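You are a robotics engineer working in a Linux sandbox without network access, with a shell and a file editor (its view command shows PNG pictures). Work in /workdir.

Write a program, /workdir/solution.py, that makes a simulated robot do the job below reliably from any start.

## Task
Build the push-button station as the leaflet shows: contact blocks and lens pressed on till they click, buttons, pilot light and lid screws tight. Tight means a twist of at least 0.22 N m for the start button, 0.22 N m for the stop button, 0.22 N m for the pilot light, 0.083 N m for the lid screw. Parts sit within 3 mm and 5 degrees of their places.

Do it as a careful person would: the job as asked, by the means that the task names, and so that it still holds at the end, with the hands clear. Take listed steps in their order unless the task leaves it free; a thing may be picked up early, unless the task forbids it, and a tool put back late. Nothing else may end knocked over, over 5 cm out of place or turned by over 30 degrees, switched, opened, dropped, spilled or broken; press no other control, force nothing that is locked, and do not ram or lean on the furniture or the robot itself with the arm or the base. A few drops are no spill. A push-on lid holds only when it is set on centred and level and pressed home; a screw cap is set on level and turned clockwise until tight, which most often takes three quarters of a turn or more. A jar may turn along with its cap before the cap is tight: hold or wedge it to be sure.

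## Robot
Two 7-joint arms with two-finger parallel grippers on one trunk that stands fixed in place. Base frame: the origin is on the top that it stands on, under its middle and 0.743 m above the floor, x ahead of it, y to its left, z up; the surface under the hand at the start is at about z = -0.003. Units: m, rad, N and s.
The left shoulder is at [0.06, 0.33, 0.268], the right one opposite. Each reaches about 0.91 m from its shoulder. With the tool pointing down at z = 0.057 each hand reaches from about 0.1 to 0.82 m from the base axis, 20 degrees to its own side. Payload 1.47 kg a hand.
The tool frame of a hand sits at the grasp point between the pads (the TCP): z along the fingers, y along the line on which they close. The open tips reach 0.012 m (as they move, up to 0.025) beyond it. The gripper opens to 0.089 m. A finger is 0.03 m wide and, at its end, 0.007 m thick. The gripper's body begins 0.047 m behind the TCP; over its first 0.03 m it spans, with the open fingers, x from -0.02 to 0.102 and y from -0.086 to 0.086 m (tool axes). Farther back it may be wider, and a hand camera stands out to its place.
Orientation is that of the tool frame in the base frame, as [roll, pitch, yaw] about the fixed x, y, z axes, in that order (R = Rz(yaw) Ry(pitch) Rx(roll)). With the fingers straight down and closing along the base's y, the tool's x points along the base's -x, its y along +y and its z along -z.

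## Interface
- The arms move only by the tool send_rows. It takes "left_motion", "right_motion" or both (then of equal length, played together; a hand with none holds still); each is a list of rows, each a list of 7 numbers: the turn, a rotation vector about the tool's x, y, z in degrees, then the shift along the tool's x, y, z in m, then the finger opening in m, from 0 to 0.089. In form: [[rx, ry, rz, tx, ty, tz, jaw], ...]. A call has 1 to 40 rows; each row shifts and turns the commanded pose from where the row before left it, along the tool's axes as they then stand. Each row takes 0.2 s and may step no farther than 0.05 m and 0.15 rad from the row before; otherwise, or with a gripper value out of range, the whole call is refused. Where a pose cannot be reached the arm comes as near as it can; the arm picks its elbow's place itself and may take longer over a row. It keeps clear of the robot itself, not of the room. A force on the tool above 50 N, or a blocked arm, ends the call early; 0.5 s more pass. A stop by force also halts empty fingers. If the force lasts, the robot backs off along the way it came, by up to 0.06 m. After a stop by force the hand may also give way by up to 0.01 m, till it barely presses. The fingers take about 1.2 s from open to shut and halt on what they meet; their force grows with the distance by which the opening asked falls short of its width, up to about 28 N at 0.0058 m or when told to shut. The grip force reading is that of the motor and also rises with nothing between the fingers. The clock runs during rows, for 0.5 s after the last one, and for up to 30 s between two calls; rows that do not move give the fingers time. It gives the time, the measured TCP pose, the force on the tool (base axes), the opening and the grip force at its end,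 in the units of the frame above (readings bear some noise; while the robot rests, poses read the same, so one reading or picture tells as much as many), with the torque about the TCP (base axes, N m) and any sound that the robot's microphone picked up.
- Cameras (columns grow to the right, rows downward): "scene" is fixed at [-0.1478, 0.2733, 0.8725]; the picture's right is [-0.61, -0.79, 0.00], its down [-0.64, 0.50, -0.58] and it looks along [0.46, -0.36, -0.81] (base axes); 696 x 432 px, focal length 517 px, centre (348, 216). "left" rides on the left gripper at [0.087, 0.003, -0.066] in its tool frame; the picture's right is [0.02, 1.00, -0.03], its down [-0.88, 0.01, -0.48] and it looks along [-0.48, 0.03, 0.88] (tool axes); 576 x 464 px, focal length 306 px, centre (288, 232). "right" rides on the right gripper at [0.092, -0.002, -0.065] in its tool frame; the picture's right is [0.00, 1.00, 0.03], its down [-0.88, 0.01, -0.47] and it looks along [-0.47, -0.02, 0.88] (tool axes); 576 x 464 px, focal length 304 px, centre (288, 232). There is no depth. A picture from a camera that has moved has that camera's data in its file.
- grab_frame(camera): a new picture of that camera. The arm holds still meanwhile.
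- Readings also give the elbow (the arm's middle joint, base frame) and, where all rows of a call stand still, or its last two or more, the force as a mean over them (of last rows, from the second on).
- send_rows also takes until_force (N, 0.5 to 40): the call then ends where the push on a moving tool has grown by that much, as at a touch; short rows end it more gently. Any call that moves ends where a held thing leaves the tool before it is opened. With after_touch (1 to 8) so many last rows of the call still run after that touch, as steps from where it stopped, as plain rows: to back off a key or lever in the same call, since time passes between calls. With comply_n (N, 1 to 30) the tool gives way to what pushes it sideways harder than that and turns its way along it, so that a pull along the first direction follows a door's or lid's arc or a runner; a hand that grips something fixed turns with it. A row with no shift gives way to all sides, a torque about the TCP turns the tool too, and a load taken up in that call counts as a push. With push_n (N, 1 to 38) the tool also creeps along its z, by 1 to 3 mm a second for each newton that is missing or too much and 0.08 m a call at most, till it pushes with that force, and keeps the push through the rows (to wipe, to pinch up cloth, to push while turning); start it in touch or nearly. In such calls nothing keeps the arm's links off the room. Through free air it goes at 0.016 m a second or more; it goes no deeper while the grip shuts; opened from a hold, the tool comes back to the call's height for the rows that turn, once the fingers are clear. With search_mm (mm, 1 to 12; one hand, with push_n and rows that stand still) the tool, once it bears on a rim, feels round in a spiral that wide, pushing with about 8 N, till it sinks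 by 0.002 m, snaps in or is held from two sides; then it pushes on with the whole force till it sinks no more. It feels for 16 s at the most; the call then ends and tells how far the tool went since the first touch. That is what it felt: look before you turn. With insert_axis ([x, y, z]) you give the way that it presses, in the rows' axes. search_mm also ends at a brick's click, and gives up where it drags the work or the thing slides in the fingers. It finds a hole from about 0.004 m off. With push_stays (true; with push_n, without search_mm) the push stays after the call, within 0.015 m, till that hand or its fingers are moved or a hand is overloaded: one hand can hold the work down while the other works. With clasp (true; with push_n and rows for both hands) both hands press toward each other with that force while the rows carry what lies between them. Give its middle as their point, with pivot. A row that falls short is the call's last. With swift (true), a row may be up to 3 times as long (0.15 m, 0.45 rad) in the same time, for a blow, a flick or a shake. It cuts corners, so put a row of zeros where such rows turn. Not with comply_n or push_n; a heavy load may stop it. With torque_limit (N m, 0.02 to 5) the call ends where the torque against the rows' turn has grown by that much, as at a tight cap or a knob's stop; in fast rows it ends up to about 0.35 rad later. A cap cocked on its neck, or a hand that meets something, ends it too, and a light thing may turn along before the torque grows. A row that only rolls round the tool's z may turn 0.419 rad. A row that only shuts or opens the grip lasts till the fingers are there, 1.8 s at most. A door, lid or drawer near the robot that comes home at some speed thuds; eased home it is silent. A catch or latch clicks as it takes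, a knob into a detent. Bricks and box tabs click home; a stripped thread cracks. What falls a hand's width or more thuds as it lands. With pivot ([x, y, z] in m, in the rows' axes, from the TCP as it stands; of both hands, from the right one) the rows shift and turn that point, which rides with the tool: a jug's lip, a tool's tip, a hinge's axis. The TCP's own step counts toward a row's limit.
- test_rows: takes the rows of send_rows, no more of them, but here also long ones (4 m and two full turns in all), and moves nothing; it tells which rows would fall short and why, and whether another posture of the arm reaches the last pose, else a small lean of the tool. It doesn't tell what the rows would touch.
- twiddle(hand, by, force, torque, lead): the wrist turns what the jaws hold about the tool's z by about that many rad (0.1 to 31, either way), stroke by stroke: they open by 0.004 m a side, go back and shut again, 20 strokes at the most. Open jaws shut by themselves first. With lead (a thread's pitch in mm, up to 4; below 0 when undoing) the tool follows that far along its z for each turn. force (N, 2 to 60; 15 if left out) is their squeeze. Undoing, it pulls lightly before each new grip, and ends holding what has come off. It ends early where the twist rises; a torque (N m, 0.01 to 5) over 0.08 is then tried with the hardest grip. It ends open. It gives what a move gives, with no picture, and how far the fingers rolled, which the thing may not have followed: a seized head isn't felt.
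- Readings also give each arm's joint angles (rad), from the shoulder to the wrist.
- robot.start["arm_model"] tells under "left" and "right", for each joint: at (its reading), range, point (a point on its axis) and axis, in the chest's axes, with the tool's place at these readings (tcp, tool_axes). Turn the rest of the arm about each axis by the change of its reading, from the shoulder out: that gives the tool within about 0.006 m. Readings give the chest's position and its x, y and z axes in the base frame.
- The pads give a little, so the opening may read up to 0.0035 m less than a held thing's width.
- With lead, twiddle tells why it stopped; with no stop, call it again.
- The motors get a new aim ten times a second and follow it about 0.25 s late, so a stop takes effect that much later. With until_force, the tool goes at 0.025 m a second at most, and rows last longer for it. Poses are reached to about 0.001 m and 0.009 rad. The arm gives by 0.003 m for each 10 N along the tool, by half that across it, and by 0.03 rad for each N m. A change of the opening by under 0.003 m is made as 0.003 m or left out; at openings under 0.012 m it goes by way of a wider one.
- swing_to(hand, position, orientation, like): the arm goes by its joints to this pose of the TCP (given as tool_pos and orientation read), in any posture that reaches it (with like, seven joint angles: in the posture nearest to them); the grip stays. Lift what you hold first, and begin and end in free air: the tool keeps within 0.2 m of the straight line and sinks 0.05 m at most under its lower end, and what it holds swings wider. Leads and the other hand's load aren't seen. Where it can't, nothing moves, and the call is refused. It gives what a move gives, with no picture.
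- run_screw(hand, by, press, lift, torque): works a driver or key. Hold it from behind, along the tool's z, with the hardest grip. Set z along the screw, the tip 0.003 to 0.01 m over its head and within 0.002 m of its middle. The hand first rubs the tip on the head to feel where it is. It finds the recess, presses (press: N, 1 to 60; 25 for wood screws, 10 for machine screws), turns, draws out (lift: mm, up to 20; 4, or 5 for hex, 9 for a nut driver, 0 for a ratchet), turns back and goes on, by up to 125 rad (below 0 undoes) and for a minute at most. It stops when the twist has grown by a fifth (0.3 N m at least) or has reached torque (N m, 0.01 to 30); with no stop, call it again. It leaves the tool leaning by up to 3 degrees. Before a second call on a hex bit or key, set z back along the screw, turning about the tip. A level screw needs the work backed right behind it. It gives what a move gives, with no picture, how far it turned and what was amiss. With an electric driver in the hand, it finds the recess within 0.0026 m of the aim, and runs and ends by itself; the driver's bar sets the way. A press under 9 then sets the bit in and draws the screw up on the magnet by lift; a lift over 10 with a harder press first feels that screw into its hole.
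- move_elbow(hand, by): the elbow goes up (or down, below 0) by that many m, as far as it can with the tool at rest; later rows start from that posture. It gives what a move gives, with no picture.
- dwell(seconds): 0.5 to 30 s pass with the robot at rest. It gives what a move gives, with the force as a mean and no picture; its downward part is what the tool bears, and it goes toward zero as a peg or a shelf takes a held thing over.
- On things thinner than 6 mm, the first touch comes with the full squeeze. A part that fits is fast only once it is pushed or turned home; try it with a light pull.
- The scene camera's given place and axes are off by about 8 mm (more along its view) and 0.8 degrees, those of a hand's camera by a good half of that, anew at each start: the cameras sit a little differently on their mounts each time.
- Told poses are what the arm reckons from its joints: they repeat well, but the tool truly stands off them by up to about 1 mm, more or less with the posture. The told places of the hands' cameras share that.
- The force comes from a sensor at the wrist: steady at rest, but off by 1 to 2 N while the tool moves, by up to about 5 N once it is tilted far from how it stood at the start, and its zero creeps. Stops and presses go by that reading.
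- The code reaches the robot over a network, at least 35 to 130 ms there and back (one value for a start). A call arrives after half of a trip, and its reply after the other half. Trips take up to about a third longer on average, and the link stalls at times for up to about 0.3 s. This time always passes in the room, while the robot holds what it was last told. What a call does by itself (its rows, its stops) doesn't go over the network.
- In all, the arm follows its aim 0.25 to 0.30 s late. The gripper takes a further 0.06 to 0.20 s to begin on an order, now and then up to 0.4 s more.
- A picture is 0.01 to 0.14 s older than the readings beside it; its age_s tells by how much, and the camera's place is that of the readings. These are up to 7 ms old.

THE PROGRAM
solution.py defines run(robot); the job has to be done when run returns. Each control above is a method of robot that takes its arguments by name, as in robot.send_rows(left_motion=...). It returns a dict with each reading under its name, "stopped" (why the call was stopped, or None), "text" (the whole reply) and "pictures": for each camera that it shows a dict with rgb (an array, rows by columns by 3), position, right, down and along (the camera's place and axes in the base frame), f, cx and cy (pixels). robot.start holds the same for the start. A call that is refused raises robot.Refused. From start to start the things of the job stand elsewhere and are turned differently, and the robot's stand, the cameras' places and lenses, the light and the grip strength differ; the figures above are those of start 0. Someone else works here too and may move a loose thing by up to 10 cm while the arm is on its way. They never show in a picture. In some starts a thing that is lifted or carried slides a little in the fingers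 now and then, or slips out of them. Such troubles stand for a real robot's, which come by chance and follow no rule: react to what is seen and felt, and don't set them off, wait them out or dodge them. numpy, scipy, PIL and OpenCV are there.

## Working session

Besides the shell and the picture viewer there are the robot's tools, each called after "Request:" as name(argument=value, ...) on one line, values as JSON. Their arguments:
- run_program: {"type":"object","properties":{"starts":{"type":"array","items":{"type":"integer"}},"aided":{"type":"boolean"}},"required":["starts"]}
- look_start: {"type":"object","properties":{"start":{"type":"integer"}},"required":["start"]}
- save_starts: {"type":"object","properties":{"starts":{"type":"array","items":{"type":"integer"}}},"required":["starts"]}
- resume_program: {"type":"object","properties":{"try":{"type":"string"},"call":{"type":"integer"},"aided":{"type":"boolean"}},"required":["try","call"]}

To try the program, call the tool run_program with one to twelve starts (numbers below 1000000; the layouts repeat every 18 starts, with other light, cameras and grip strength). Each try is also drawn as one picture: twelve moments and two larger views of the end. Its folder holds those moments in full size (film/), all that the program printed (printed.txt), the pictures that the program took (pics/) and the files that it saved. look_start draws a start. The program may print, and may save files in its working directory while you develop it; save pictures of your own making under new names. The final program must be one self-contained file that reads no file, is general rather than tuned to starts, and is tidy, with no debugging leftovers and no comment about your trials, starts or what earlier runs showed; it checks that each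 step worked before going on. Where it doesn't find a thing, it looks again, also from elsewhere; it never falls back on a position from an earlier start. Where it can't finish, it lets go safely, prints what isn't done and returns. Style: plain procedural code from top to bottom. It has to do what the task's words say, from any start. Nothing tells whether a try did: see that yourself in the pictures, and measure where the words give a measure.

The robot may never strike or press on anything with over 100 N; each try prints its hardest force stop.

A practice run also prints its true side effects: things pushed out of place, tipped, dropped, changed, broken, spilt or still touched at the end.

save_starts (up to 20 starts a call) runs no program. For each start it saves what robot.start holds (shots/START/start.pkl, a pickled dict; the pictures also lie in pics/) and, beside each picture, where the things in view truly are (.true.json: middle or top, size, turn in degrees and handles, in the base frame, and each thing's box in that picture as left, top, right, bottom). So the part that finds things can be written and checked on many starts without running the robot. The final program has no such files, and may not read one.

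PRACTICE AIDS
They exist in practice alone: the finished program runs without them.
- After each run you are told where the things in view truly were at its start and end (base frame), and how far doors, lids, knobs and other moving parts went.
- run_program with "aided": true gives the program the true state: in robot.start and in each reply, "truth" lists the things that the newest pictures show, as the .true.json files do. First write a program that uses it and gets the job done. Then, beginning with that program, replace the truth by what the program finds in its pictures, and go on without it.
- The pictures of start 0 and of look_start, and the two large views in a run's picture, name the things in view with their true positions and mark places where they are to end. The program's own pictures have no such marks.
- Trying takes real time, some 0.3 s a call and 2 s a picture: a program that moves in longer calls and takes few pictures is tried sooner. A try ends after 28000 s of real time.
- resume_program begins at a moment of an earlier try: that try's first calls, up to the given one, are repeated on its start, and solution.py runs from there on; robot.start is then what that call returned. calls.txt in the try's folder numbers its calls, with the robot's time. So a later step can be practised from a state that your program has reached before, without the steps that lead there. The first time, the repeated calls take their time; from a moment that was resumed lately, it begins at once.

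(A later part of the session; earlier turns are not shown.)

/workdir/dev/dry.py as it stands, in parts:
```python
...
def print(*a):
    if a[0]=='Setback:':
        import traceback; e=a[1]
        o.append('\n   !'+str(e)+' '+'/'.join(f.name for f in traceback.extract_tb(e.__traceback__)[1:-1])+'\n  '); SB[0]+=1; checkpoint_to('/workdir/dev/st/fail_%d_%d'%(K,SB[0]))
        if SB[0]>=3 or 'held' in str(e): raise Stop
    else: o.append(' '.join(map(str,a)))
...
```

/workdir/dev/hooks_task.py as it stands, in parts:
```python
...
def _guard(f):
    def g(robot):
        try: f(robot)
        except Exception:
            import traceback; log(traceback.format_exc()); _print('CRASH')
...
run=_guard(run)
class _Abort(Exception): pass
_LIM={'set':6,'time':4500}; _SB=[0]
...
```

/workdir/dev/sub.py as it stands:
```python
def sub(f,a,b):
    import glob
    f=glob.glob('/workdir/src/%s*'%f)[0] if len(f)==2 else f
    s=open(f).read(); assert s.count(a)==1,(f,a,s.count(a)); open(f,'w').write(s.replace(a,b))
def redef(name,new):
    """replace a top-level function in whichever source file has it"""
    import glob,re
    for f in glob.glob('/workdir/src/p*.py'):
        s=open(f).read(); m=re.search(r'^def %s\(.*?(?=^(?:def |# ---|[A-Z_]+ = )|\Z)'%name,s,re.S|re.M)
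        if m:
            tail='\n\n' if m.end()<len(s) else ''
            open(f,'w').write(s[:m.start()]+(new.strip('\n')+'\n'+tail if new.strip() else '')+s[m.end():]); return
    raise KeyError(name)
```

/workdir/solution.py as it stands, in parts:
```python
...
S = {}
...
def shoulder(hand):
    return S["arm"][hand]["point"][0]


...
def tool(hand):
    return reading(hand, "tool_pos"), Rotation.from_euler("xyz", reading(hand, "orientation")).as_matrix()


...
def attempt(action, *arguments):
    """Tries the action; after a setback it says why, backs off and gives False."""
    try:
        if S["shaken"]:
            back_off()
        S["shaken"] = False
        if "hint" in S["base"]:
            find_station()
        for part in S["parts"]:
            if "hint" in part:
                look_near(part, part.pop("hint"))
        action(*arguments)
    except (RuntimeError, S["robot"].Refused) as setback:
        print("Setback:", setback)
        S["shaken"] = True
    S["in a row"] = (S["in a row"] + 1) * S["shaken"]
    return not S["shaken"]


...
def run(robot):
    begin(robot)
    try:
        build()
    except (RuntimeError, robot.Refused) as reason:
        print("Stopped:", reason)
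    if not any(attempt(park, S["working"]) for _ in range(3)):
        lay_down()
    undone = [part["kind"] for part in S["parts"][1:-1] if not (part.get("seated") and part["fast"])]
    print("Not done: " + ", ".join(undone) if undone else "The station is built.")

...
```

```bash
cd /workdir && cat src/p[1-9]*.py > /tmp/final.py && grep -n '"""\|#' src/p5_survey.py | cut -c1-190; python - <<'E'
import ast,re
src=open('/tmp/final.py').read(); t=ast.parse(src)
names=[n.name for n in t.body if isinstance(n,ast.FunctionDef)]
used={n.id for n in ast.walk(t) if isinstance(n,ast.Name) and isinstance(n.ctx,ast.Load)}
print('unused funcs',[n for n in names if n not in used]); print('dups',{n for n in names if names.count(n)>1})
glob=[x.id for n in t.body if isinstance(n,ast.Assign) for tg in n.targets for x in ast.walk(tg) if isinstance(x,ast.Name)]
print('unused globals',[g for g in glob if g not in used])
import builtins
known=set(names)|set(glob)|set(dir(builtins))|{'itertools','cv2','np','Rotation'}
for f in t.body:
    if isinstance(f,ast.FunctionDef):
        st={n.id for n in ast.walk(f) if isinstance(n,ast.Name) and isinstance(n.ctx,ast.Store)}|{a.arg for n in ast.walk(f) if isinstance(n,ast.arguments) for a in n.args+([n.vararg] if n.vararg else [])+([n.kwarg] if n.kwarg else [])}|{n.name for n in ast.walk(f) if isinstance(n,ast.ExceptHandler)}
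        ld={n.id for n in ast.walk(f) if isinstance(n,ast.Name) and isinstance(n.ctx,ast.Load)}
        if ld-st-known: print('undefined',f.name,ld-st-known)
        if st-ld-{'_',None}: print('unused local',f.name,st-ld-{'_',None})
print(re.findall(r'truth|open\(|pickle|log\(|note\(',src)); print(max(map(len,src.split('\n'))))
E
```

```text
2:# ---------------------------------------------------------------- maps of the table
9:    """The image as it falls on the map's cells at this height."""
26:    """The cells that the plates under the robot's shoulders cover."""
31:    """Labels the smooth patches whose tint is near the table's; the wall is one of them."""
39:    """Grows the known table top; the wall rises at that edge of it which has plain surface beyond."""
63:    """Lowers the height map wherever the view looks through to the bare table."""
73:    """Per cell, the share of the views that show these colours at this height; near views count more."""
84:# ---------------------------------------------------------------- finding parts
87:    """The nearest views that have the point in sight."""
99:    """Where patches of the kind's colour and size show in the views."""
118:    """Where the screwdriver's colours show one over the other, above a wooden stand."""
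126:    """The best fit within some millimetres of the body's place on the table, with its mark."""
133:    """The best fit of a part that rests this way near the place, with its mark."""
153:    """The best fit of a large part that may have been pushed some way, from coarse to fine."""
171:    """The larger share of either body's outline points that lie within the other."""
177:    """Whether the body is a plate whose lettering ought to show and does not."""
185:    """The fit with its merit, which is its mark less what other things right beside it make doubtful."""
192:    """Fits of this kind at the likeliest places that no other part takes, the best first."""
207:    """The cells within the outline of the mask."""
217:    """The table top within reach and not behind the robot, but for its feet and the leaflet."""
226:    """Takes the parts that the views leave no doubt about; the colourful ones come first."""
249:    """Points on all that stands on the table but the parts: stands, the screwdriver, the leaflet and the robot."""
282:# ---------------------------------------------------------------- looking around
285:    """A picture from the hand. It hangs free for that, so its force and twist readings are the sensor's zero."""
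292:    """The tool pose with these axes whose camera has the target in its middle."""
298:    """The table's tint in this hand's camera, from the ground between the shoulders and the hands."""
332:    """Pictures all round from near the hand's start; they also show how its camera sits."""
350:    """A picture with the target in its middle, from the easiest of these poses; None if there is none."""
365:    """Pictures of the target from all round."""
376:    """Pictures straight down on the table, in rows along the wall."""
391:    """Finds the lid and the base, and from them the kit's scale, the table's height and the cameras' seats."""
425:    """Fits near this one in which the part lies on or against something."""
437:    """The best fit, in close-ups, of a part of this kind near the place; None if there is no view of it."""
449:    """Checks the likeliest sightings of the part from near by and takes the best, if it convinces.
450:    Places that were checked in vain before fall back in the queue."""
467:    """Looks for a part on the table round the place where it was last seen."""
474:    """Looks for a part that has come to lie in the base or on the lid."""
495:    """Finds a part whose place is not known."""
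505:    """Finds the wall, the fixtures and the parts."""
unused funcs ['run']
dups set()
unused globals []
unused local look_around {'R'}
['log(', 'log(', 'log(']
144
```

```bash
cd /workdir && sed -n 280,527p src/p5_survey.py
```

```text
# ---------------------------------------------------------------- looking around

def snap(hand):
    """A picture from the hand. It hangs free for that, so its force and twist readings are the sensor's zero."""
    picture = S["robot"].grab_frame(camera=hand)["pictures"][hand]
    S["unloaded"][hand], S["untwisted"] = reading(hand, "force"), reading(hand, "wrist_torque")[2]
    return make_view(picture, hand, tool(hand), float(reading(hand, "width")))


def camera_pose(hand, target, distance, R):
    """The tool pose with these axes whose camera has the target in its middle."""
    place, along = S["camera"][hand]
    return target - R @ (place + distance * along), R


def learn_tint(hand, views):
    """The table's tint in this hand's camera, from the ground between the shoulders and the hands."""
    points = cell_points(S["table"])[S["home"]][::20]
    seen = np.vstack([sample(tones(view), project(view, points[unblocked(view, points)]))[:, :2] for view in views])
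    tint = np.median(seen, 0)
    for radius in (0.15, 0.08, 0.06):
        tint = np.median(seen[norm(seen - tint) < max(radius, np.percentile(norm(seen - tint), 10))], 0)
    S["tint"][hand] = tint


def begin(robot):
    S.update(robot=robot, last=robot.start, scale=1.0, table=-0.005, working="left", camera={}, aim={},
             tint={}, level={}, jaw={hand: OPEN for hand in HANDS}, mount={hand: np.zeros(6) for hand in HANDS},
             wall=(EX, 0.55), shapes=kit_shapes(), height=np.full(MAP_SIZE[::-1], LAYERS[-1], np.float32),
             aloft=np.ones(MAP_SIZE[::-1], bool), brace=None, clicks=0, avoid=[], shaken=False,
             unloaded={hand: np.zeros(3) for hand in HANDS})
    S["in a row"], S["steps"] = 0, [[{"kind": kind, "seat": vec(*seat)} for kind, *seat in step] for step in STEPS]
    S["base"], S["driver"] = {"kind": "base"}, {"kind": "driver"}
    S["parts"] = [S["base"], *sum(S["steps"], []), S["driver"]]
    for part in S["parts"]:
        part.update(shape=S["shapes"][part["kind"]], t=None)
    S["in vain"] = {kind: [] for kind in S["shapes"]}
    load_arms(robot.start)
    corners, S["resting"] = [], {hand: spine(hand, reading(hand, "joint angles")) for hand in HANDS}
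    for hand in HANDS:
        picture, (p, R) = robot.start["pictures"][hand], tool(hand)
        S["camera"][hand] = ((picture["position"] - p) @ R, picture["along"] @ R)
        corners += [shoulder(hand) * [1, 0.6, 0] + 0.04 * EX, 0.75 * p]
    S["ahead"] = (tool("left")[0] + tool("right")[0]) / 2
    home = cv2.convexHull(np.int32(cell_of(np.array(corners))[::-1]).T.copy())
    S["home"] = cv2.fillConvexPoly(np.zeros(MAP_SIZE[::-1], np.uint8), home, 1) > 0
    S["fixtures"] = lattice([EX, EY], [0.6, 0.8], 0.03) + vec(0.5, 0, 0.25)


def look_around(hand):
    """Pictures all round from near the hand's start; they also show how its camera sits."""
    p, R = tool(hand)
    out = (p - shoulder(hand)) * [1, 1, 0]
    move(hand, vec(*p[:2], max(p[2], 0.36)))
    place, views = vec(*(shoulder(hand) + unit(out) * min(norm(out), 0.36))[:2], 0.36), []
    side = -np.sign(wrist_roll(hand))
    for roll, jaw in ((135, OPEN), (45, 0.05), (-45, 0.015), (-135, OPEN)):
        S["jaw"][hand] = jaw
        move(hand, place, pointing_down(heading(out) + side * roll))
        views.append(snap(hand))
    rough_mount(hand, views)
    for view in views:
        set_mount(view, S["mount"][hand])
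    learn_tint(hand, views)
    return views


def view_from(hand, target, distance, leans, azimuths=range(0, 360, 30)):
    """A picture with the target in its middle, from the easiest of these poses; None if there is none."""
    choices = [(azimuth, lean) for azimuth in azimuths for lean in leans]
    poses = [camera_pose(hand, target, distance, pointing_down(*choice)) for choice in choices]
    q, cost = postures(hand, poses)
    cost += [0.04 * abs(lean - leans[0]) + 0.2 * norm(rotvec(R.T @ tool(hand)[1])) for (_, lean), (_, R) in zip(choices, poses)]
    cloud = obstacles(coarse=True)
    for k in np.argsort(cost)[:np.isfinite(cost).sum()]:
        points = spine(hand, q[k])
        if min(path_clearance(hand, *zip(poses[k]), cloud), arm_clearance(points, cloud), self_clearance(hand, points) - 0.02) > 0.02:
            work_with(hand)
            return snap(hand) if fly(hand, *poses[k]) else None
    return None


def close_ups(hand, target, distance, leans=(0, 14, -10, 28), count=3):
    """Pictures of the target from all round."""
    sector = 360 // count
    views = [view_from(hand, target, distance, leans, range(first, first + sector - 30, 20)) for first in range(0, 360, sector)]
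    return [view for view in views if view]


def nearest_hand(point):
    return min(HANDS, key=lambda hand: norm(point - shoulder(hand)))


def sweep(offset):
    """Pictures straight down on the table, in rows along the wall."""
    normal, distance = S["wall"]
    along = np.cross(EZ, normal)
    centre = S["ahead"] @ along
    spots = [normal * (distance - back - offset) + along * (centre + side + offset) + 0.41 * EZ
             for side in (0.42, 0.21, 0, -0.21, -0.42) for back in (0.26, 0.5)]
    views, top = [], table_top()
    for hand in sorted(HANDS, key=lambda hand: hand != S["working"]):
        for spot in spots:
            if nearest_hand(spot) == hand and top[cell_of(spot)]:
                views.append(view_from(hand, spot, 0, (28, 14, 0)))
    return [view for view in views if view]


def calibrate(views):
    """Finds the lid and the base, and from them the kit's scale, the table's height and the cameras' seats."""
    base, (lid,) = S["base"], S["steps"][2]
    base["t"] = lid["t"] = None
    fits = []
    for S["scale"] in (0.95, 1.0, 1.05):
        fits += [(fit["mark"], S["scale"], fit) for fit in sightings("lid", [np.eye(3)], views, open_ground(), 2)]
    need(fits, "the lid was not found")
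    _, S["scale"], fit = max(fits, key=lambda entry: entry[0])
    lid.update(fit)
    fine_mount(nearest_hand(lid["t"]), views, [lid], (6, 4, 3, 2, 2, 1))
    S["table"] = lid["t"][2]
    fits = sightings("base", [np.eye(3)], views, open_ground(), 3)
    need(fits, "the base was not found")
    base.update(fits[0])
    map_fixtures()
    scales = []
    for hand in sorted(HANDS, key=lambda hand: hand != nearest_hand(lid["t"])):
        near = min((lid, base), key=lambda part: norm(part["t"] - shoulder(hand)) + 0.25 * (part is base))
        close = close_ups(hand, middle(near), 0.2) or close_ups(hand, middle(near), 0.33, (28, -14, 42))
        need(close, "there is no view of the station")
        views += close
        for _ in range(2):
            fit = search(near["kind"], np.eye(3), middle(near), close)
            if fit["mark"] > judge(near, close):
                near.update(fit)
            fine_mount(hand, views, [base, lid])
        need(judge(near, close) > 0.25, f"the {near['kind']} was not found")
        S["table"] = S["level"][hand] = near["t"][2]
        scales += [S["scale"]] * len(close) * (2 if near is lid else 1)
    S["scale"] = np.mean(scales)
    base["t"][2] = lid["t"][2] = S["table"]


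def propped(fit, views, others):
    """Fits near this one in which the part lies on or against something."""
    tips = [np.eye(3)] + [turn(turn(EZ, k) @ np.cross(EZ, fit["R"][:, 1] + 0.01 * EX), 14) for k in range(0, 360, 90)]
    found = []
    for tip in tips[:1 if is_round(fit["kind"]) else 5]:
        body = refine(turned({**fit, "t": fit["t"] + 5 * MM * EZ}, tip), views, LOOSE, others, reaches=(12, 10, 8, 6, 4, 3, 2, 2))
        tilted = angle_between(body["R"][2], fit["R"][2]) > 3.5 and (fit["kind"] == "driver" or not is_round(fit["kind"]))
        if to_world(body, body["shape"]["cloud"])[:, 2].min() - S["table"] > (-2.5 if tilted else 2.5) * MM:
            found.append({**body, "mark": judge(body, views, others) - 0.1})
    return found


def inspect(kind, place):
    """The best fit, in close-ups, of a part of this kind near the place; None if there is no view of it."""
    hand, distance = nearest_hand(place), 0.24 if is_large(kind) or kind == "driver" else 0.17
    views = close_ups(hand, place, distance) or close_ups(hand, place, distance + 0.1, (14, 28, -14, 42))
    others = [part for part in placed() if norm(middle(part) - place) < 0.12]
    near, fits = norm((cell_points() - place)[..., :2]) < 0.03, []
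    for k, way in enumerate(resting_ways(kind)[:4] if views else []):
        fit = search(kind, way, [*likely_places(kind, way, views, near), place][0], views, others=others)
        fits += [{**fit, "mark": fit["mark"] - 0.02 * k} for fit in [fit] + propped(fit, views, others)]
    return rated(max(fits, key=lambda fit: fit["mark"]), views) if fits else None


def pick_out(part, views, allowed):
    """Checks the likeliest sightings of the part from near by and takes the best, if it convinces.
    Places that were checked in vain before fall back in the queue."""
    kind, fits = part["kind"], []
    found = [fit for fit in sightings(kind, resting_ways(kind), views, allowed, 16 if kind == "screw" else 6) if fit["merit"] > 0.06]
    found.sort(key=lambda fit: -fit["merit"] * 0.4 ** sum(norm(middle(fit) - place) < 0.015 for place in S["in vain"][kind]))
    for sighting in found[:3]:
        if all(fit["merit"] < 0.3 and fit["mark"] < 0.5 for fit in fits):
            fit = inspect(kind, middle(sighting))
            if fit and (fit["mark"] > 0.45 or fit["merit"] > 0.22 if kind == "screw" else fit["mark"] > 0.3):
                fits += [fit] if all(overlap(fit, other) < 0.4 for other in placed()) else []
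            else:
                S["in vain"][kind].append(middle(sighting))
    if fits:
        part.update(max(fits, key=lambda fit: fit["mark"] + fit["merit"]))
        map_fixtures()


def look_near(part, hint):
    """Looks for a part on the table round the place where it was last seen."""
    place = vec(*hint[:2], S["table"])
    near = norm(cell_points(S["table"]) - place) < 0.25
    pick_out(part, close_ups(nearest_hand(place), place, 0.3, (14, 28, 0, -14)), open_ground() & near)


def look_on_station(part):
    """Looks for a part that has come to lie in the base or on the lid."""
    base, kind, fits = S["base"], part["kind"], []
    views, over = close_ups(nearest_hand(base["t"]), middle(base), 0.2), cv2.dilate(footprints([base]), disc(8)) > 0
    others = [base] + [other for other in placed() if other.get("seated")]
    over &= footprints(other for other in others if kind == "screw" and family(other["kind"]) == "plate") == 0
    for level in np.array((4, 11, 24, 37) if base["kind"] == "base" else (58, 62)) * MM * S["scale"]:
        lowered = [{**view, "c": view["c"] - level * EZ} for view in views]
        for way in resting_ways(kind)[:4]:
            for place in likely_places(kind, way, lowered, over)[:3]:
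                fit = search(kind, way, place, lowered, others=[{**other, "t": other["t"] - level * EZ} for other in others])
                fit["t"] = fit["t"] + level * EZ
                fits.append({**fit, "mark": judge(fit, views, others)})
    for fit in sorted(fits, key=lambda fit: -fit["mark"])[:4]:
        tipped = propped(fit, views, others) + [refine(fit, views, (2 * MM,) * 3 + (0.1,) * 3, others, reaches=(6, 4, 3, 2, 2, 1))]
        fits += [{**body, "mark": judge(body, views, others) - 0.03} for body in tipped]
    fits = [fit for fit in fits if fit["mark"] > (0.28 if kind == "screw" else 0.36) and all(overlap(fit, other) < 0.3 for other in others[1:])]
    if fits:
        part.update(rated(max(fits, key=lambda fit: fit["mark"]), views))


def look_for(part):
    """Finds a part whose place is not known."""
    for offset in (0.04, -0.06):
        if part["t"] is None:
            pick_out(part, sweep(offset), open_ground())
        if part["t"] is None and part is not S["base"]:
            look_on_station(part)
    need(part["t"] is not None, f"the {part['kind']} was not found")


def survey():
    """Finds the wall, the fixtures and the parts."""
    views = look_around("left") + look_around("right")
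    find_wall(views)
    park("right")
    mounts, table = S["mount"], S["table"]
    for offset in (0, 0.08, -0.08):
        S.update(mount=dict(mounts), table=table, level={})
        for view in views:
            set_mount(view, mounts[view["hand"]])
        views += sweep(offset)
        find_wall(views)
        for view in views:
            carve(view)
        S["wooden"] = cv2.dilate(opened(colour_votes(views, ["wood"], S["table"] + 0.01) > 0.6, 3), disc(10)) > 0
        if attempt(calibrate, views):
            break
    need(len(S["level"]) == 2, "the base and the lid were not found")
    find_parts(views)
    map_fixtures()
    for part in reversed(S["parts"][:-1]):
        if part["t"] is None:
            pick_out(part, views, open_ground())
    S["handles"] = handle_places(views)
```

```bash
cd /workdir && python - <<'E'
exec(open('dev/sub.py').read())
sub('p5','''    p, R = tool(hand)
    out = (p - shoulder(hand)) * [1, 1, 0]''','''    p = tool(hand)[0]
    out = (p - shoulder(hand)) * [1, 1, 0]''')
sub('p7','''    except (RuntimeError, S["robot"].Refused) as setback:''','''    except Exception as setback:''')
sub('p7','''    except (RuntimeError, robot.Refused) as reason:''','''    except Exception as reason:''')
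E
sed -i 's/class _Abort(Exception)/class _Abort(BaseException)/; s/        except Exception:$/        except BaseException:/' dev/hooks_task.py
cat src/p[1-9]*.py > solution.py && python -c "
import importlib.util,sys
s=importlib.util.spec_from_file_location('s','solution.py'); m=importlib.util.module_from_spec(s); s.loader.exec_module(m); print('ok',m.run)"; cp -r src old/src_c19a; df -h /workdir | tail -1; ps aux --sort=-%mem | head -4 | cut -c1-150
```

```text
ok <function run at 0x7f62fc894f40>
/dev/vda        252G   25G   57G  30% /
USER       PID %CPU %MEM    VSZ   RSS TTY      STAT START   TIME COMMAND
root         1  0.5  0.3  69356 16080 ?        S<Ll Jan04   8:42 /process_api --firecracker-init --addr 0.0.0.0:2024 --max-ws-buffer-size 32768 --bloc
agent    10422  0.0  0.1   7112  4200 ?        R    10:29   0:00 ps aux --sort=-%mem
```

Request:
run_program(starts=[145,148,149,152,155,156,157,160,153,158], aided=false)

```text
start 145: the program ran to its end; ended at 2692 s after 1587 calls; force stops 0; side effects: none; picture: runs/057_start145/film.png
truly, at the start (base frame, m): button box base middle [0.315, 0.086, 0.025], turned -82.0 degrees; cable grommet middle [0.171, -0.004, 0.005], turned -8.0 degrees; button box lid middle [0.165, 0.499, 0.015], turned 175.0 degrees; green legend plate middle [0.115, 0.042, -0.002], turned 178.0 degrees; red legend plate middle [0.199, 0.2, -0.002], turned -40.0 degrees; white legend plate middle [0.126, -0.091, -0.002], turned -2.0 degrees; green contact block middle [0.106, 0.172, 0.002], turned 90.0 degrees; green contact block middle [0.479, 0.354, 0.002], turned -168.0 degrees; red contact block middle [0.274, 0.344, 0.002], turned 141.0 degrees; red contact block middle [0.449, 0.127,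 0.002], turned 69.0 degrees; white contact block middle [0.227, 0.398, 0.002], turned -26.0 degrees; blue contact block middle [0.39, 0.352, 0.002], turned 162.0 degrees; start button middle [0.204, 0.115, 0.012], turned -74.0 degrees; stop button middle [0.42, -0.006, 0.014], turned 174.0 degrees; pilot light middle [0.36, 0.274, 0.013], turned -61.0 degrees; amber lens middle [0.303, 0.239, 0.003], turned -72.0 degrees
truly, at the end (base frame, m): button box base middle [0.316, 0.092, 0.025], turned -84.0 degrees; cable grommet middle [0.295, 0.196, 0.011], turned -84.0 degrees; blanking grommet middle [0.318, -0.013, 0.011], turned -84.0 degrees; button box lid middle [0.316, 0.092, 0.041], turned -84.0 degrees; green legend plate middle [0.308, 0.147, 0.06], turned -87.0 degrees; red legend plate middle [0.313, 0.092, 0.059], turned -83.0 degrees; white legend plate middle [0.319, 0.037, 0.059], turned -86.0 degrees; start button middle [0.314, 0.148, 0.064], turned -46.0 degrees; stop button middle [0.32, 0.093, 0.072], turned 95.0 degrees; pilot light middle [0.326, 0.037, 0.064], turned -36.0 degrees; amber lens middle [0.326, 0.037, 0.083], turned -94.0 degrees; lid screw middle [0.326, 0.19, 0.052], turned 39.0 degrees
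Setback: the red block is not between the fingers
Setback: the fingers did not get to the white grommet
Setback: the white grommet lies otherwise than it seemed to
Setback: the pilot button did not get tight
Setback: the white plate was clamped askew
Setback: the red plate lay askew
Setback: the screw lies otherwise than it seemed to
The station is built.

start 148: the program ran to its end; ended at 2456 s after 1481 calls; force stops 0; side effects: none; picture: runs/057_start148/film.png
truly, at the start (base frame, m): button box base middle [0.285, -0.188, 0.018], turned 9.0 degrees; cable grommet middle [0.33, -0.039, 0.001], turned -135.0 degrees; blanking grommet middle [0.249, 0.02, 0.001], turned 161.0 degrees; button box lid middle [0.403, 0.132, 0.01], turned -105.0 degrees; green legend plate middle [0.478, -0.28, -0.005], turned 94.0 degrees; red legend plate middle [0.198, -0.296, -0.005], turned 9.0 degrees; white legend plate middle [0.259, -0.443, -0.005], turned 163.0 degrees; green contact block middle [0.433, -0.194, -0.002], turned 121.0 degrees; green contact block middle [0.167, 0.034, -0.002], turned 119.0 degrees; red contact block middle [0.086, 0.073, -0.002], turned -59.0 degrees; red contact block middle [0.451, -0.042, -0.002], turned 115.0 degrees; white contact block middle [0.348, 0.26, -0.002], turned -42.0 degrees; blue contact block middle [0.131, 0.199, -0.002], turned 54.0 degrees; start button middle [0.601, -0.391, 0.007], turned 74.0 degrees; stop button middle [0.378, -0.502, 0.009], turned -59.0 degrees; pilot light middle [0.293, -0.084, 0.008], turned -72.0 degrees
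truly, at the end (base frame, m): button box base middle [0.238, -0.01, 0.018], turned -101.0 degrees; cable grommet middle [0.247, 0.082, 0.007], turned -101.0 degrees; button box lid middle [0.238, -0.01, 0.032], turned -101.0 degrees; green legend plate middle [0.245, 0.039, 0.049], turned -102.0 degrees; red legend plate middle [0.236, -0.009, 0.049], turned -100.0 degrees; white legend plate middle [0.226, -0.057, 0.049], turned -102.0 degrees; start button middle [0.251, 0.037, 0.052], turned -11.0 degrees; stop button middle [0.242, -0.011, 0.06], turned -167.0 degrees; pilot light middle [0.233, -0.058, 0.053], turned -164.0 degrees; amber lens middle [0.233, -0.058, 0.069], turned 74.0 degrees; lid screw middle [0.271, 0.069, 0.042], turned -145.0 degrees
Setback: the left arm did not get through
Setback: the left arm did not get through
Setback: the red plate did not go in
Setback: the screw is not between the fingers
Setback: the box is not as it was
The station is built.

start 149: the program ran to its end; ended at 2555 s after 1474 calls; force stops 0; side effects: none; picture: runs/057_start149/film.png
truly, at the start (base frame, m): button box base middle [0.291, -0.168, 0.025], turned -102.0 degrees; cable grommet middle [0.198, -0.269, 0.008], turned 164.0 degrees; blanking grommet middle [0.445, -0.31, 0.008], turned 80.0 degrees; button box lid middle [0.446, 0.022, 0.017], turned -130.0 degrees; green legend plate middle [0.219, -0.432, 0.001], turned -87.0 degrees; red legend plate middle [0.065, -0.47, 0.001], turned -3.0 degrees; white legend plate middle [0.56, -0.546, 0.001], turned 31.0 degrees; green contact block middle [0.339, 0.08, 0.005], turned -83.0 degrees; red contact block middle [0.215, -0.206, 0.005], turned -43.0 degrees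; red contact block middle [0.454, -0.213, 0.005], turned -30.0 degrees; white contact block middle [0.409, -0.19, 0.005], turned -21.0 degrees; blue contact block middle [0.115, 0.047, 0.005], turned 156.0 degrees; start button middle [0.324, -0.52, 0.014], turned 164.0 degrees; stop button middle [0.404, -0.38, 0.016], turned -28.0 degrees; pilot light middle [0.486, -0.175, 0.015], turned -22.0 degrees; amber lens middle [0.389, -0.574, 0.006], turned -27.0 degrees
truly, at the end (base frame, m): button box base middle [0.298, -0.046, 0.025], turned -104.0 degrees; cable grommet middle [0.312, 0.046, 0.013], turned 76.0 degrees; blanking grommet middle [0.268, -0.134, 0.013], turned -104.0 degrees; button box lid middle [0.299, -0.046, 0.039], turned -104.0 degrees; green legend plate middle [0.308, 0.003, 0.056], turned -104.0 degrees; red legend plate middle [0.296, -0.045, 0.056], turned -104.0 degrees; white legend plate middle [0.285, -0.092, 0.056], turned -104.0 degrees; start button middle [0.314, 0.001, 0.059], turned 88.0 degrees; stop button middle [0.303, -0.046, 0.067], turned -79.0 degrees; pilot light middle [0.291, -0.094, 0.06], turned 163.0 degrees; amber lens middle [0.291, -0.094, 0.076], turned -72.0 degrees; lid screw middle [0.336, 0.032, 0.049], turned -2.0 degrees; red screwdriver middle [0.372, -0.656, 0.101], turned -88.0 degrees
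The station is built.

start 152: the program ran to its end; ended at 2475 s after 1387 calls; force stops 0; side effects: none; picture: runs/057_start152/film.png
truly, at the start (base frame, m): button box base middle [0.314, -0.189, 0.026], turned -76.0 degrees; cable grommet middle [0.402, 0.221, 0.006], turned 126.0 degrees; blanking grommet middle [0.47, -0.052, 0.006], turned 109.0 degrees; button box lid middle [0.41, 0.079, 0.016], turned -84.0 degrees; green legend plate middle [0.477, -0.295, -0.001], turned 107.0 degrees; red legend plate middle [0.407, -0.245, -0.001], turned -69.0 degrees; white legend plate middle [0.373, -0.409, -0.001], turned 128.0 degrees; green contact block middle [0.296, -0.004, 0.003], turned -142.0 degrees; green contact block middle [0.24, -0.028, 0.003], turned -66.0 degrees; red contact block middle [0.075, -0.165, 0.003], turned 149.0 degrees; red contact block middle [0.469, -0.131, 0.003], turned 23.0 degrees; white contact block middle [0.101, 0.077, 0.003], turned -47.0 degrees; blue contact block middle [0.396, -0.183, 0.003], turned -103.0 degrees; start button middle [0.366, -0.485, 0.014], turned 20.0 degrees; stop button middle [0.539, -0.455, 0.015], turned -44.0 degrees; pilot light middle [0.217, -0.341, 0.014], turned 176.0 degrees
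truly, at the end (base frame, m): button box base middle [0.3, 0.0, 0.026], turned -95.0 degrees; blanking grommet middle [0.28, -0.105, 0.013], turned 84.0 degrees; button box lid middle [0.3, 0.0, 0.042], turned -95.0 degrees; green legend plate middle [0.302, 0.057, 0.061], turned -96.0 degrees; red legend plate middle [0.297, 0.0, 0.061], turned -95.0 degrees; white legend plate middle [0.292, -0.056, 0.061], turned -95.0 degrees; start button middle [0.309, 0.055, 0.066], turned 17.0 degrees; stop button middle [0.304, -0.001, 0.074], turned -115.0 degrees; pilot light middle [0.299, -0.057, 0.066], turned 54.0 degrees; amber lens middle [0.299, -0.057, 0.085], turned -16.0 degrees; lid screw middle [0.329, 0.095, 0.054], turned -39.0 degrees; lid screw middle [0.311, -0.099, 0.054], turned -113.0 degrees; red screwdriver middle [0.408, -0.588, 0.114], turned -42.0 degrees
The station is built.

start 155: the program ran to its end; ended at 2656 s after 1475 calls; force stops 0; side effects: none; picture: runs/057_start155/film.png
truly, at the start (base frame, m): button box base middle [0.442, -0.395, 0.025], turned 122.0 degrees; cable grommet middle [0.446, -0.112, 0.005], turned -33.0 degrees; blanking grommet middle [0.347, 0.101, 0.005], turned -32.0 degrees; button box lid middle [0.292, 0.066, 0.015], turned -38.0 degrees; green legend plate middle [0.594, -0.194, -0.002], turned -67.0 degrees; red legend plate middle [0.351, -0.234, -0.002], turned -105.0 degrees; white legend plate middle [0.854, -0.192, -0.002], turned -147.0 degrees; green contact block middle [0.403, -0.18, 0.002], turned -154.0 degrees; green contact block middle [0.283, -0.007, 0.002], turned 42.0 degrees; red contact block middle [0.356, -0.111, 0.002], turned -30.0 degrees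; red contact block middle [0.188, 0.05, 0.002], turned 69.0 degrees; white contact block middle [0.251, -0.161, 0.002], turned 41.0 degrees; blue contact block middle [0.299, -0.349, 0.002], turned 50.0 degrees; start button middle [0.545, -0.54, 0.013], turned -132.0 degrees; stop button middle [0.484, -0.235, 0.014], turned -41.0 degrees; pilot light middle [0.521, -0.092, 0.013], turned 120.0 degrees
truly, at the end (base frame, m): button box base middle [0.221, -0.076, 0.025], turned -98.0 degrees; blanking grommet middle [0.197, -0.177, 0.012], turned -98.0 degrees; button box lid middle [0.222, -0.076, 0.041], turned -98.0 degrees; green legend plate middle [0.226, -0.021, 0.059], turned -98.0 degrees; red legend plate middle [0.218, -0.076, 0.059], turned -98.0 degrees; white legend plate middle [0.211, -0.13, 0.059], turned -99.0 degrees; start button middle [0.234, -0.022, 0.063], turned -92.0 degrees; stop button middle [0.226, -0.077, 0.072], turned -128.0 degrees; pilot light middle [0.218, -0.131, 0.064], turned 37.0 degrees; amber lens middle [0.218, -0.131, 0.082], turned 62.0 degrees; lid screw middle [0.228, -0.173, 0.052], turned 95.0 degrees
Setback: the blue block cannot be gripped as it lies
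Setback: the blue block cannot be gripped as it lies
The station is built.

start 156: the program ran to its end; ended at 2920 s after 1726 calls; force stops 0; side effects: none; picture: runs/057_start156/film.png
truly, at the start (base frame, m): button box base middle [0.375, -0.304, 0.021], turned 150.0 degrees; cable grommet middle [0.193, 0.104, 0.003], turned -73.0 degrees; blanking grommet middle [0.292, -0.09, 0.003], turned 93.0 degrees; button box lid middle [0.46, 0.026, 0.012], turned -72.0 degrees; green legend plate middle [0.219, -0.392, 0.005], turned 100.0 degrees; red legend plate middle [0.17, -0.29, -0.003], turned 66.0 degrees; white legend plate middle [0.335, -0.445, -0.003], turned 138.0 degrees; green contact block middle [0.489, -0.122, 0.0], turned -136.0 degrees; green contact block middle [0.105, 0.12, 0.0], turned 40.0 degrees; red contact block middle [0.191, -0.146, 0.0], turned 44.0 degrees; red contact block middle [0.348, -0.051, 0.0], turned 24.0 degrees; white contact block middle [0.43, -0.197, 0.0], turned 88.0 degrees; blue contact block middle [0.286, -0.152, 0.0], turned -135.0 degrees; stop button middle [0.23, -0.216, 0.011], turned 149.0 degrees; pilot light middle [0.158, -0.222, 0.011], turned 85.0 degrees; amber lens middle [0.364, -0.126, 0.002], turned -155.0 degrees
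truly, at the end (base frame, m): button box base middle [0.288, 0.04, 0.021], turned 79.0 degrees; blanking grommet middle [0.315, 0.131, 0.009], turned 79.0 degrees; button box lid middle [0.288, 0.04, 0.035], turned 79.0 degrees; green legend plate middle [0.282, -0.009, 0.052], turned 80.0 degrees; red legend plate middle [0.291, 0.04, 0.052], turned 78.0 degrees; white legend plate middle [0.3, 0.088, 0.052], turned 79.0 degrees; start button middle [0.275, -0.008, 0.056], turned -126.0 degrees; stop button middle [0.284, 0.041, 0.064], turned 165.0 degrees; pilot light middle [0.294, 0.09, 0.057], turned 106.0 degrees; amber lens middle [0.294, 0.09, 0.073], turned -137.0 degrees; lid screw middle [0.287, 0.128, 0.046], turned -92.0 degrees; red screwdriver middle [0.357, -0.553, 0.098], turned -131.0 degrees
Setback: the green plate may have tipped as it was set down
Setback: the left arm did not get through
Setback: the right arm did not get through
Setback: the left arm did not get through
Setback: the right arm did not get through
Setback: the left arm did not get through
Setback: the right arm did not get through
Setback: the left arm did not get through
Setback: the right arm did not get through
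Setback: the left arm did not get through
Setback: the red plate lay askew
The station is built.

start 157: the program ran to its end; ended at 2754 s after 1595 calls; force stops 0; side effects: none; picture: runs/057_start157/film.png
truly, at the start (base frame, m): button box base middle [0.184, -0.054, 0.02], turned -114.0 degrees; cable grommet middle [0.234, 0.208, 0.001], turned -115.0 degrees; blanking grommet middle [0.477, 0.338, 0.001], turned 114.0 degrees; button box lid middle [0.411, 0.308, 0.011], turned -96.0 degrees; green legend plate middle [0.357, -0.039, -0.006], turned 134.0 degrees; red legend plate middle [0.413, -0.251, -0.006], turned -72.0 degrees; white legend plate middle [0.463, -0.043, -0.006], turned -180.0 degrees; green contact block middle [0.331, 0.35, -0.002], turned -89.0 degrees; green contact block middle [0.367, 0.04, -0.002], turned 174.0 degrees; red contact block middle [0.287, 0.415, -0.002], turned 18.0 degrees; red contact block middle [0.293, 0.197, -0.002], turned -83.0 degrees; white contact block middle [0.246, 0.347, -0.002], turned 169.0 degrees; blue contact block middle [0.354, 0.115, -0.002], turned -110.0 degrees; start button middle [0.205, -0.235, 0.008], turned 70.0 degrees; stop button middle [0.39, -0.179, 0.009], turned 177.0 degrees; pilot light middle [0.561, -0.26, 0.009], turned 51.0 degrees
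truly, at the end (base frame, m): button box base middle [0.27, 0.032, 0.02], turned -95.0 degrees; cable grommet middle [0.27, 0.135, 0.007], turned -95.0 degrees; button box lid middle [0.271, 0.032, 0.035], turned -95.0 degrees; green legend plate middle [0.272, 0.085, 0.054], turned -96.0 degrees; red legend plate middle [0.268, 0.032, 0.054], turned -95.0 degrees; white legend plate middle [0.263, -0.021, 0.054], turned -95.0 degrees; start button middle [0.28, 0.085, 0.057], turned 162.0 degrees; stop button middle [0.275, 0.032, 0.066], turned 16.0 degrees; pilot light middle [0.27, -0.022, 0.058], turned -122.0 degrees; amber lens middle [0.27, -0.022, 0.076], turned -4.0 degrees; lid screw middle [0.282, -0.062, 0.046], turned -19.0 degrees; lid screw middle [0.298, 0.123, 0.046], turned 67.0 degrees
Setback: the green block lies otherwise than it seemed to
The station is built.

start 160: the program ran to its end; ended at 2530 s after 1502 calls; force stops 0; side effects: none; picture: runs/057_start160/film.png
truly, at the start (base frame, m): button box base middle [0.335, 0.038, 0.024], turned -85.0 degrees; cable grommet middle [0.159, 0.083, 0.005], turned 144.0 degrees; blanking grommet middle [0.184, -0.078, 0.005], turned -46.0 degrees; button box lid middle [0.378, 0.316, 0.015], turned -84.0 degrees; green legend plate middle [0.296, -0.349, -0.002], turned 165.0 degrees; red legend plate middle [0.422, -0.144, -0.002], turned 8.0 degrees; white legend plate middle [0.098, -0.177, -0.002], turned -48.0 degrees; green contact block middle [0.258, 0.216, 0.002], turned 125.0 degrees; green contact block middle [0.324, 0.194, 0.002], turned 146.0 degrees; red contact block middle [0.252, 0.29, 0.002], turned -44.0 degrees; red contact block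 middle [0.393, 0.157, 0.002], turned -68.0 degrees; white contact block middle [0.455, 0.147, 0.002], turned 35.0 degrees; blue contact block middle [0.278, 0.366, 0.002], turned -156.0 degrees; start button middle [0.419, 0.024, 0.012], turned -10.0 degrees; stop button middle [0.426, -0.294, 0.014], turned -42.0 degrees; pilot light middle [0.553, -0.264, 0.013], turned 81.0 degrees
truly, at the end (base frame, m): button box base middle [0.337, 0.037, 0.024], turned -87.0 degrees; cable grommet middle [0.324, 0.137, 0.011], turned 93.0 degrees; blanking grommet middle [0.333, -0.064, 0.011], turned -87.0 degrees; button box lid middle [0.337, 0.037, 0.039], turned -87.0 degrees; green legend plate middle [0.332, 0.089, 0.057], turned -88.0 degrees; red legend plate middle [0.334, 0.036, 0.057], turned -87.0 degrees; white legend plate middle [0.337, -0.016, 0.057], turned -88.0 degrees; start button middle [0.339, 0.09, 0.061], turned -44.0 degrees; stop button middle [0.341, 0.037, 0.069], turned -40.0 degrees; pilot light middle [0.344, -0.016, 0.062], turned 112.0 degrees; amber lens middle [0.344, -0.016, 0.079], turned -19.0 degrees; lid screw middle [0.352, 0.129, 0.05], turned -113.0 degrees
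Setback: the white plate cannot be gripped as it lies
The station is built.

start 153: the program ran to its end; ended at 2593 s after 1514 calls; force stops 0; side effects: none; picture: runs/057_start153/film.png
truly, at the start (base frame, m): button box base middle [0.157, -0.123, 0.023], turned -86.0 degrees; cable grommet middle [0.303, -0.077, 0.004], turned -21.0 degrees; button box lid middle [0.404, 0.086, 0.014], turned 99.0 degrees; green legend plate middle [0.484, -0.414, -0.003], turned 38.0 degrees; red legend plate middle [0.438, -0.237, -0.003], turned 50.0 degrees; green contact block middle [0.389, 0.288, 0.001], turned -135.0 degrees; green contact block middle [0.178, 0.087, 0.001], turned 87.0 degrees; red contact block middle [0.476, -0.098, 0.001], turned -94.0 degrees; red contact block middle [0.066, 0.156, 0.001], turned -51.0 degrees; white contact block middle [0.486, 0.043, 0.001], turned -128.0 degrees; blue contact block middle [0.275, 0.021, 0.001], turned 71.0 degrees; start button middle [0.352, -0.451, 0.011], turned 150.0 degrees; stop button middle [0.386, -0.125, 0.013], turned 138.0 degrees; pilot light middle [0.45, -0.147, 0.012], turned 44.0 degrees; amber lens middle [0.335, -0.278, 0.003], turned 120.0 degrees; lid screw middle [0.381, -0.262, -0.001], turned -23.0 degrees
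truly, at the end (base frame, m): button box base middle [0.252, -0.006, 0.023], turned -99.0 degrees; cable grommet middle [0.259, 0.095, 0.01], turned -99.0 degrees; blanking grommet middle [0.227, -0.103, 0.01], turned 81.0 degrees; button box lid middle [0.252, -0.006, 0.038], turned -99.0 degrees; green legend plate middle [0.257, 0.047, 0.056], turned -99.0 degrees; red legend plate middle [0.249, -0.005, 0.056], turned -99.0 degrees; white legend plate middle [0.241, -0.058, 0.056], turned -100.0 degrees; start button middle [0.264, 0.046, 0.06], turned -127.0 degrees; stop button middle [0.256, -0.006, 0.069], turned -57.0 degrees; pilot light middle [0.248, -0.059, 0.061], turned 67.0 degrees; amber lens middle [0.335, -0.278, 0.003], turned 120.0 degrees; lid screw middle [0.286, 0.082, 0.053], turned 3.0 degrees; red screwdriver middle [0.372, -0.57, 0.106], turned -112.0 degrees
Setback: the green block is not between the fingers
Setback: the screw lies otherwise than it seemed to
Setback: the screw is not as it was
Setback: the screw is not as it was
Setback: the screw is not as it was
Setback: the screw is not as it was
Setback: the right arm did not get through
Setback: the right arm did not get through
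Setback: the right arm did not get through
Setback: the right arm did not get through
Setback: the right arm did not get through
Setback: the right arm did not get through
Stopped: a step failed again and again
Not done: screw, screw, lens

start 158: the program ran to its end; ended at 2590 s after 1482 calls; force stops 0; side effects: none; picture: runs/057_start158/film.png
truly, at the start (base frame, m): button box base middle [0.281, -0.101, 0.022], turned -81.0 degrees; cable grommet middle [0.14, -0.084, 0.004], turned -35.0 degrees; blanking grommet middle [0.206, 0.114, 0.004], turned 154.0 degrees; button box lid middle [0.364, 0.156, 0.013], turned 89.0 degrees; green legend plate middle [0.497, -0.408, -0.004], turned 85.0 degrees; red legend plate middle [0.36, -0.103, -0.004], turned -14.0 degrees; white legend plate middle [0.085, -0.152, -0.004], turned -94.0 degrees; green contact block middle [0.346, -0.03, 0.0], turned -112.0 degrees; green contact block middle [0.209, 0.234, 0.0], turned 64.0 degrees; red contact block middle [0.439, -0.004, 0.0], turned -140.0 degrees; red contact block middle [0.03, 0.227, 0.0], turned 49.0 degrees; white contact block middle [0.292, 0.115, 0.0], turned -61.0 degrees; blue contact block middle [0.455, -0.292, 0.0], turned -30.0 degrees; stop button middle [0.415, -0.239, 0.012], turned -106.0 degrees; pilot light middle [0.365, -0.412, 0.011], turned 146.0 degrees; amber lens middle [0.213, 0.02, 0.002], turned 125.0 degrees
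truly, at the end (base frame, m): button box base middle [0.261, -0.04, 0.022], turned -119.0 degrees; cable grommet middle [0.302, 0.052, 0.01], turned -119.0 degrees; button box lid middle [0.262, -0.04, 0.037], turned -119.0 degrees; green legend plate middle [0.285, 0.008, 0.055], turned -117.0 degrees; red legend plate middle [0.26, -0.038, 0.055], turned -119.0 degrees; white legend plate middle [0.234, -0.084, 0.056], turned -119.0 degrees; start button middle [0.291, 0.004, 0.059], turned 138.0 degrees; stop button middle [0.265, -0.042, 0.068], turned 32.0 degrees; pilot light middle [0.24, -0.088, 0.06], turned -133.0 degrees; amber lens middle [0.24, -0.088, 0.078], turned 33.0 degrees; lid screw middle [0.323, 0.031, 0.048], turned -40.0 degrees; red screwdriver middle [0.377, -0.471, 0.105], turned -80.0 degrees
Setback: the base slipped out of the fingers
Setback: the red block slipped out of the fingers
The station is built.
```

View /workdir/runs/057_start153/film.png

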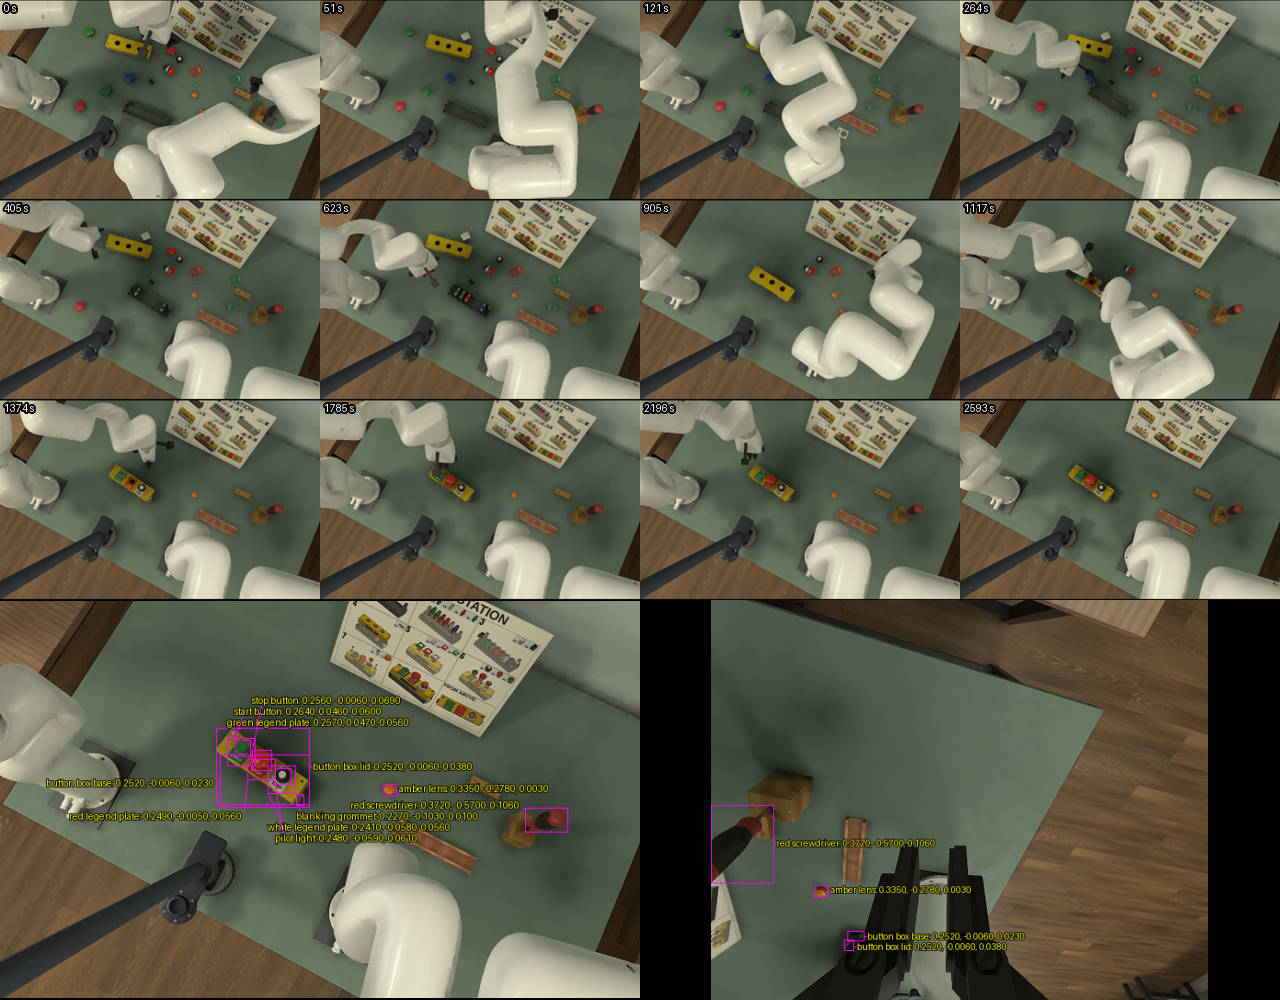

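```bash
cd /workdir; cp solution.py old/solution_057.py; ls runs/057_start153; ls runs/057_start153/pics | wc -l; head -c 600 runs/057_start153/calls.txt; wc runs/057_start153/calls.txt; tail -5 runs/057_start153/calls.txt | cut -c1-400
```

```text
calls.txt
film
film.png
pics
printed.txt
solution.py
634
1 1.2 s send_rows
2 3.0 s send_rows
3 3.1 s grab_frame
4 6.4 s send_rows
5 6.5 s grab_frame
6 9.7 s send_rows
7 9.8 s grab_frame
8 13.1 s send_rows
9 13.2 s grab_frame
10 15.0 s send_rows
11 16.2 s send_rows
12 16.3 s grab_frame
13 19.6 s send_rows
14 19.6 s grab_frame
15 22.9 s send_rows
16 23.0 s grab_frame
17 26.3 s send_rows
18 26.4 s grab_frame
19 31.1 s swing_to
20 33.0 s swing_to
21 33.1 s grab_frame
22 34.9 s swing_to
23 35.0 s grab_frame
24 37.3 s swing_to
25 39.8 s swing_to
26 41.0 s send_rows
27 43.2 s swing_to
28 45.3 s swing_to
29 46.5 s send_rows
30 46.6 s grab_frame
31 48.8 s sw 1511  6044 34474 runs/057_start153/calls.txt
1507 2585.8 s send_rows
1508 2586.7 s send_rows
1509 2587.6 s send_rows
1510 2590.5 s swing_to
1511 2592.9 s swing_to
```

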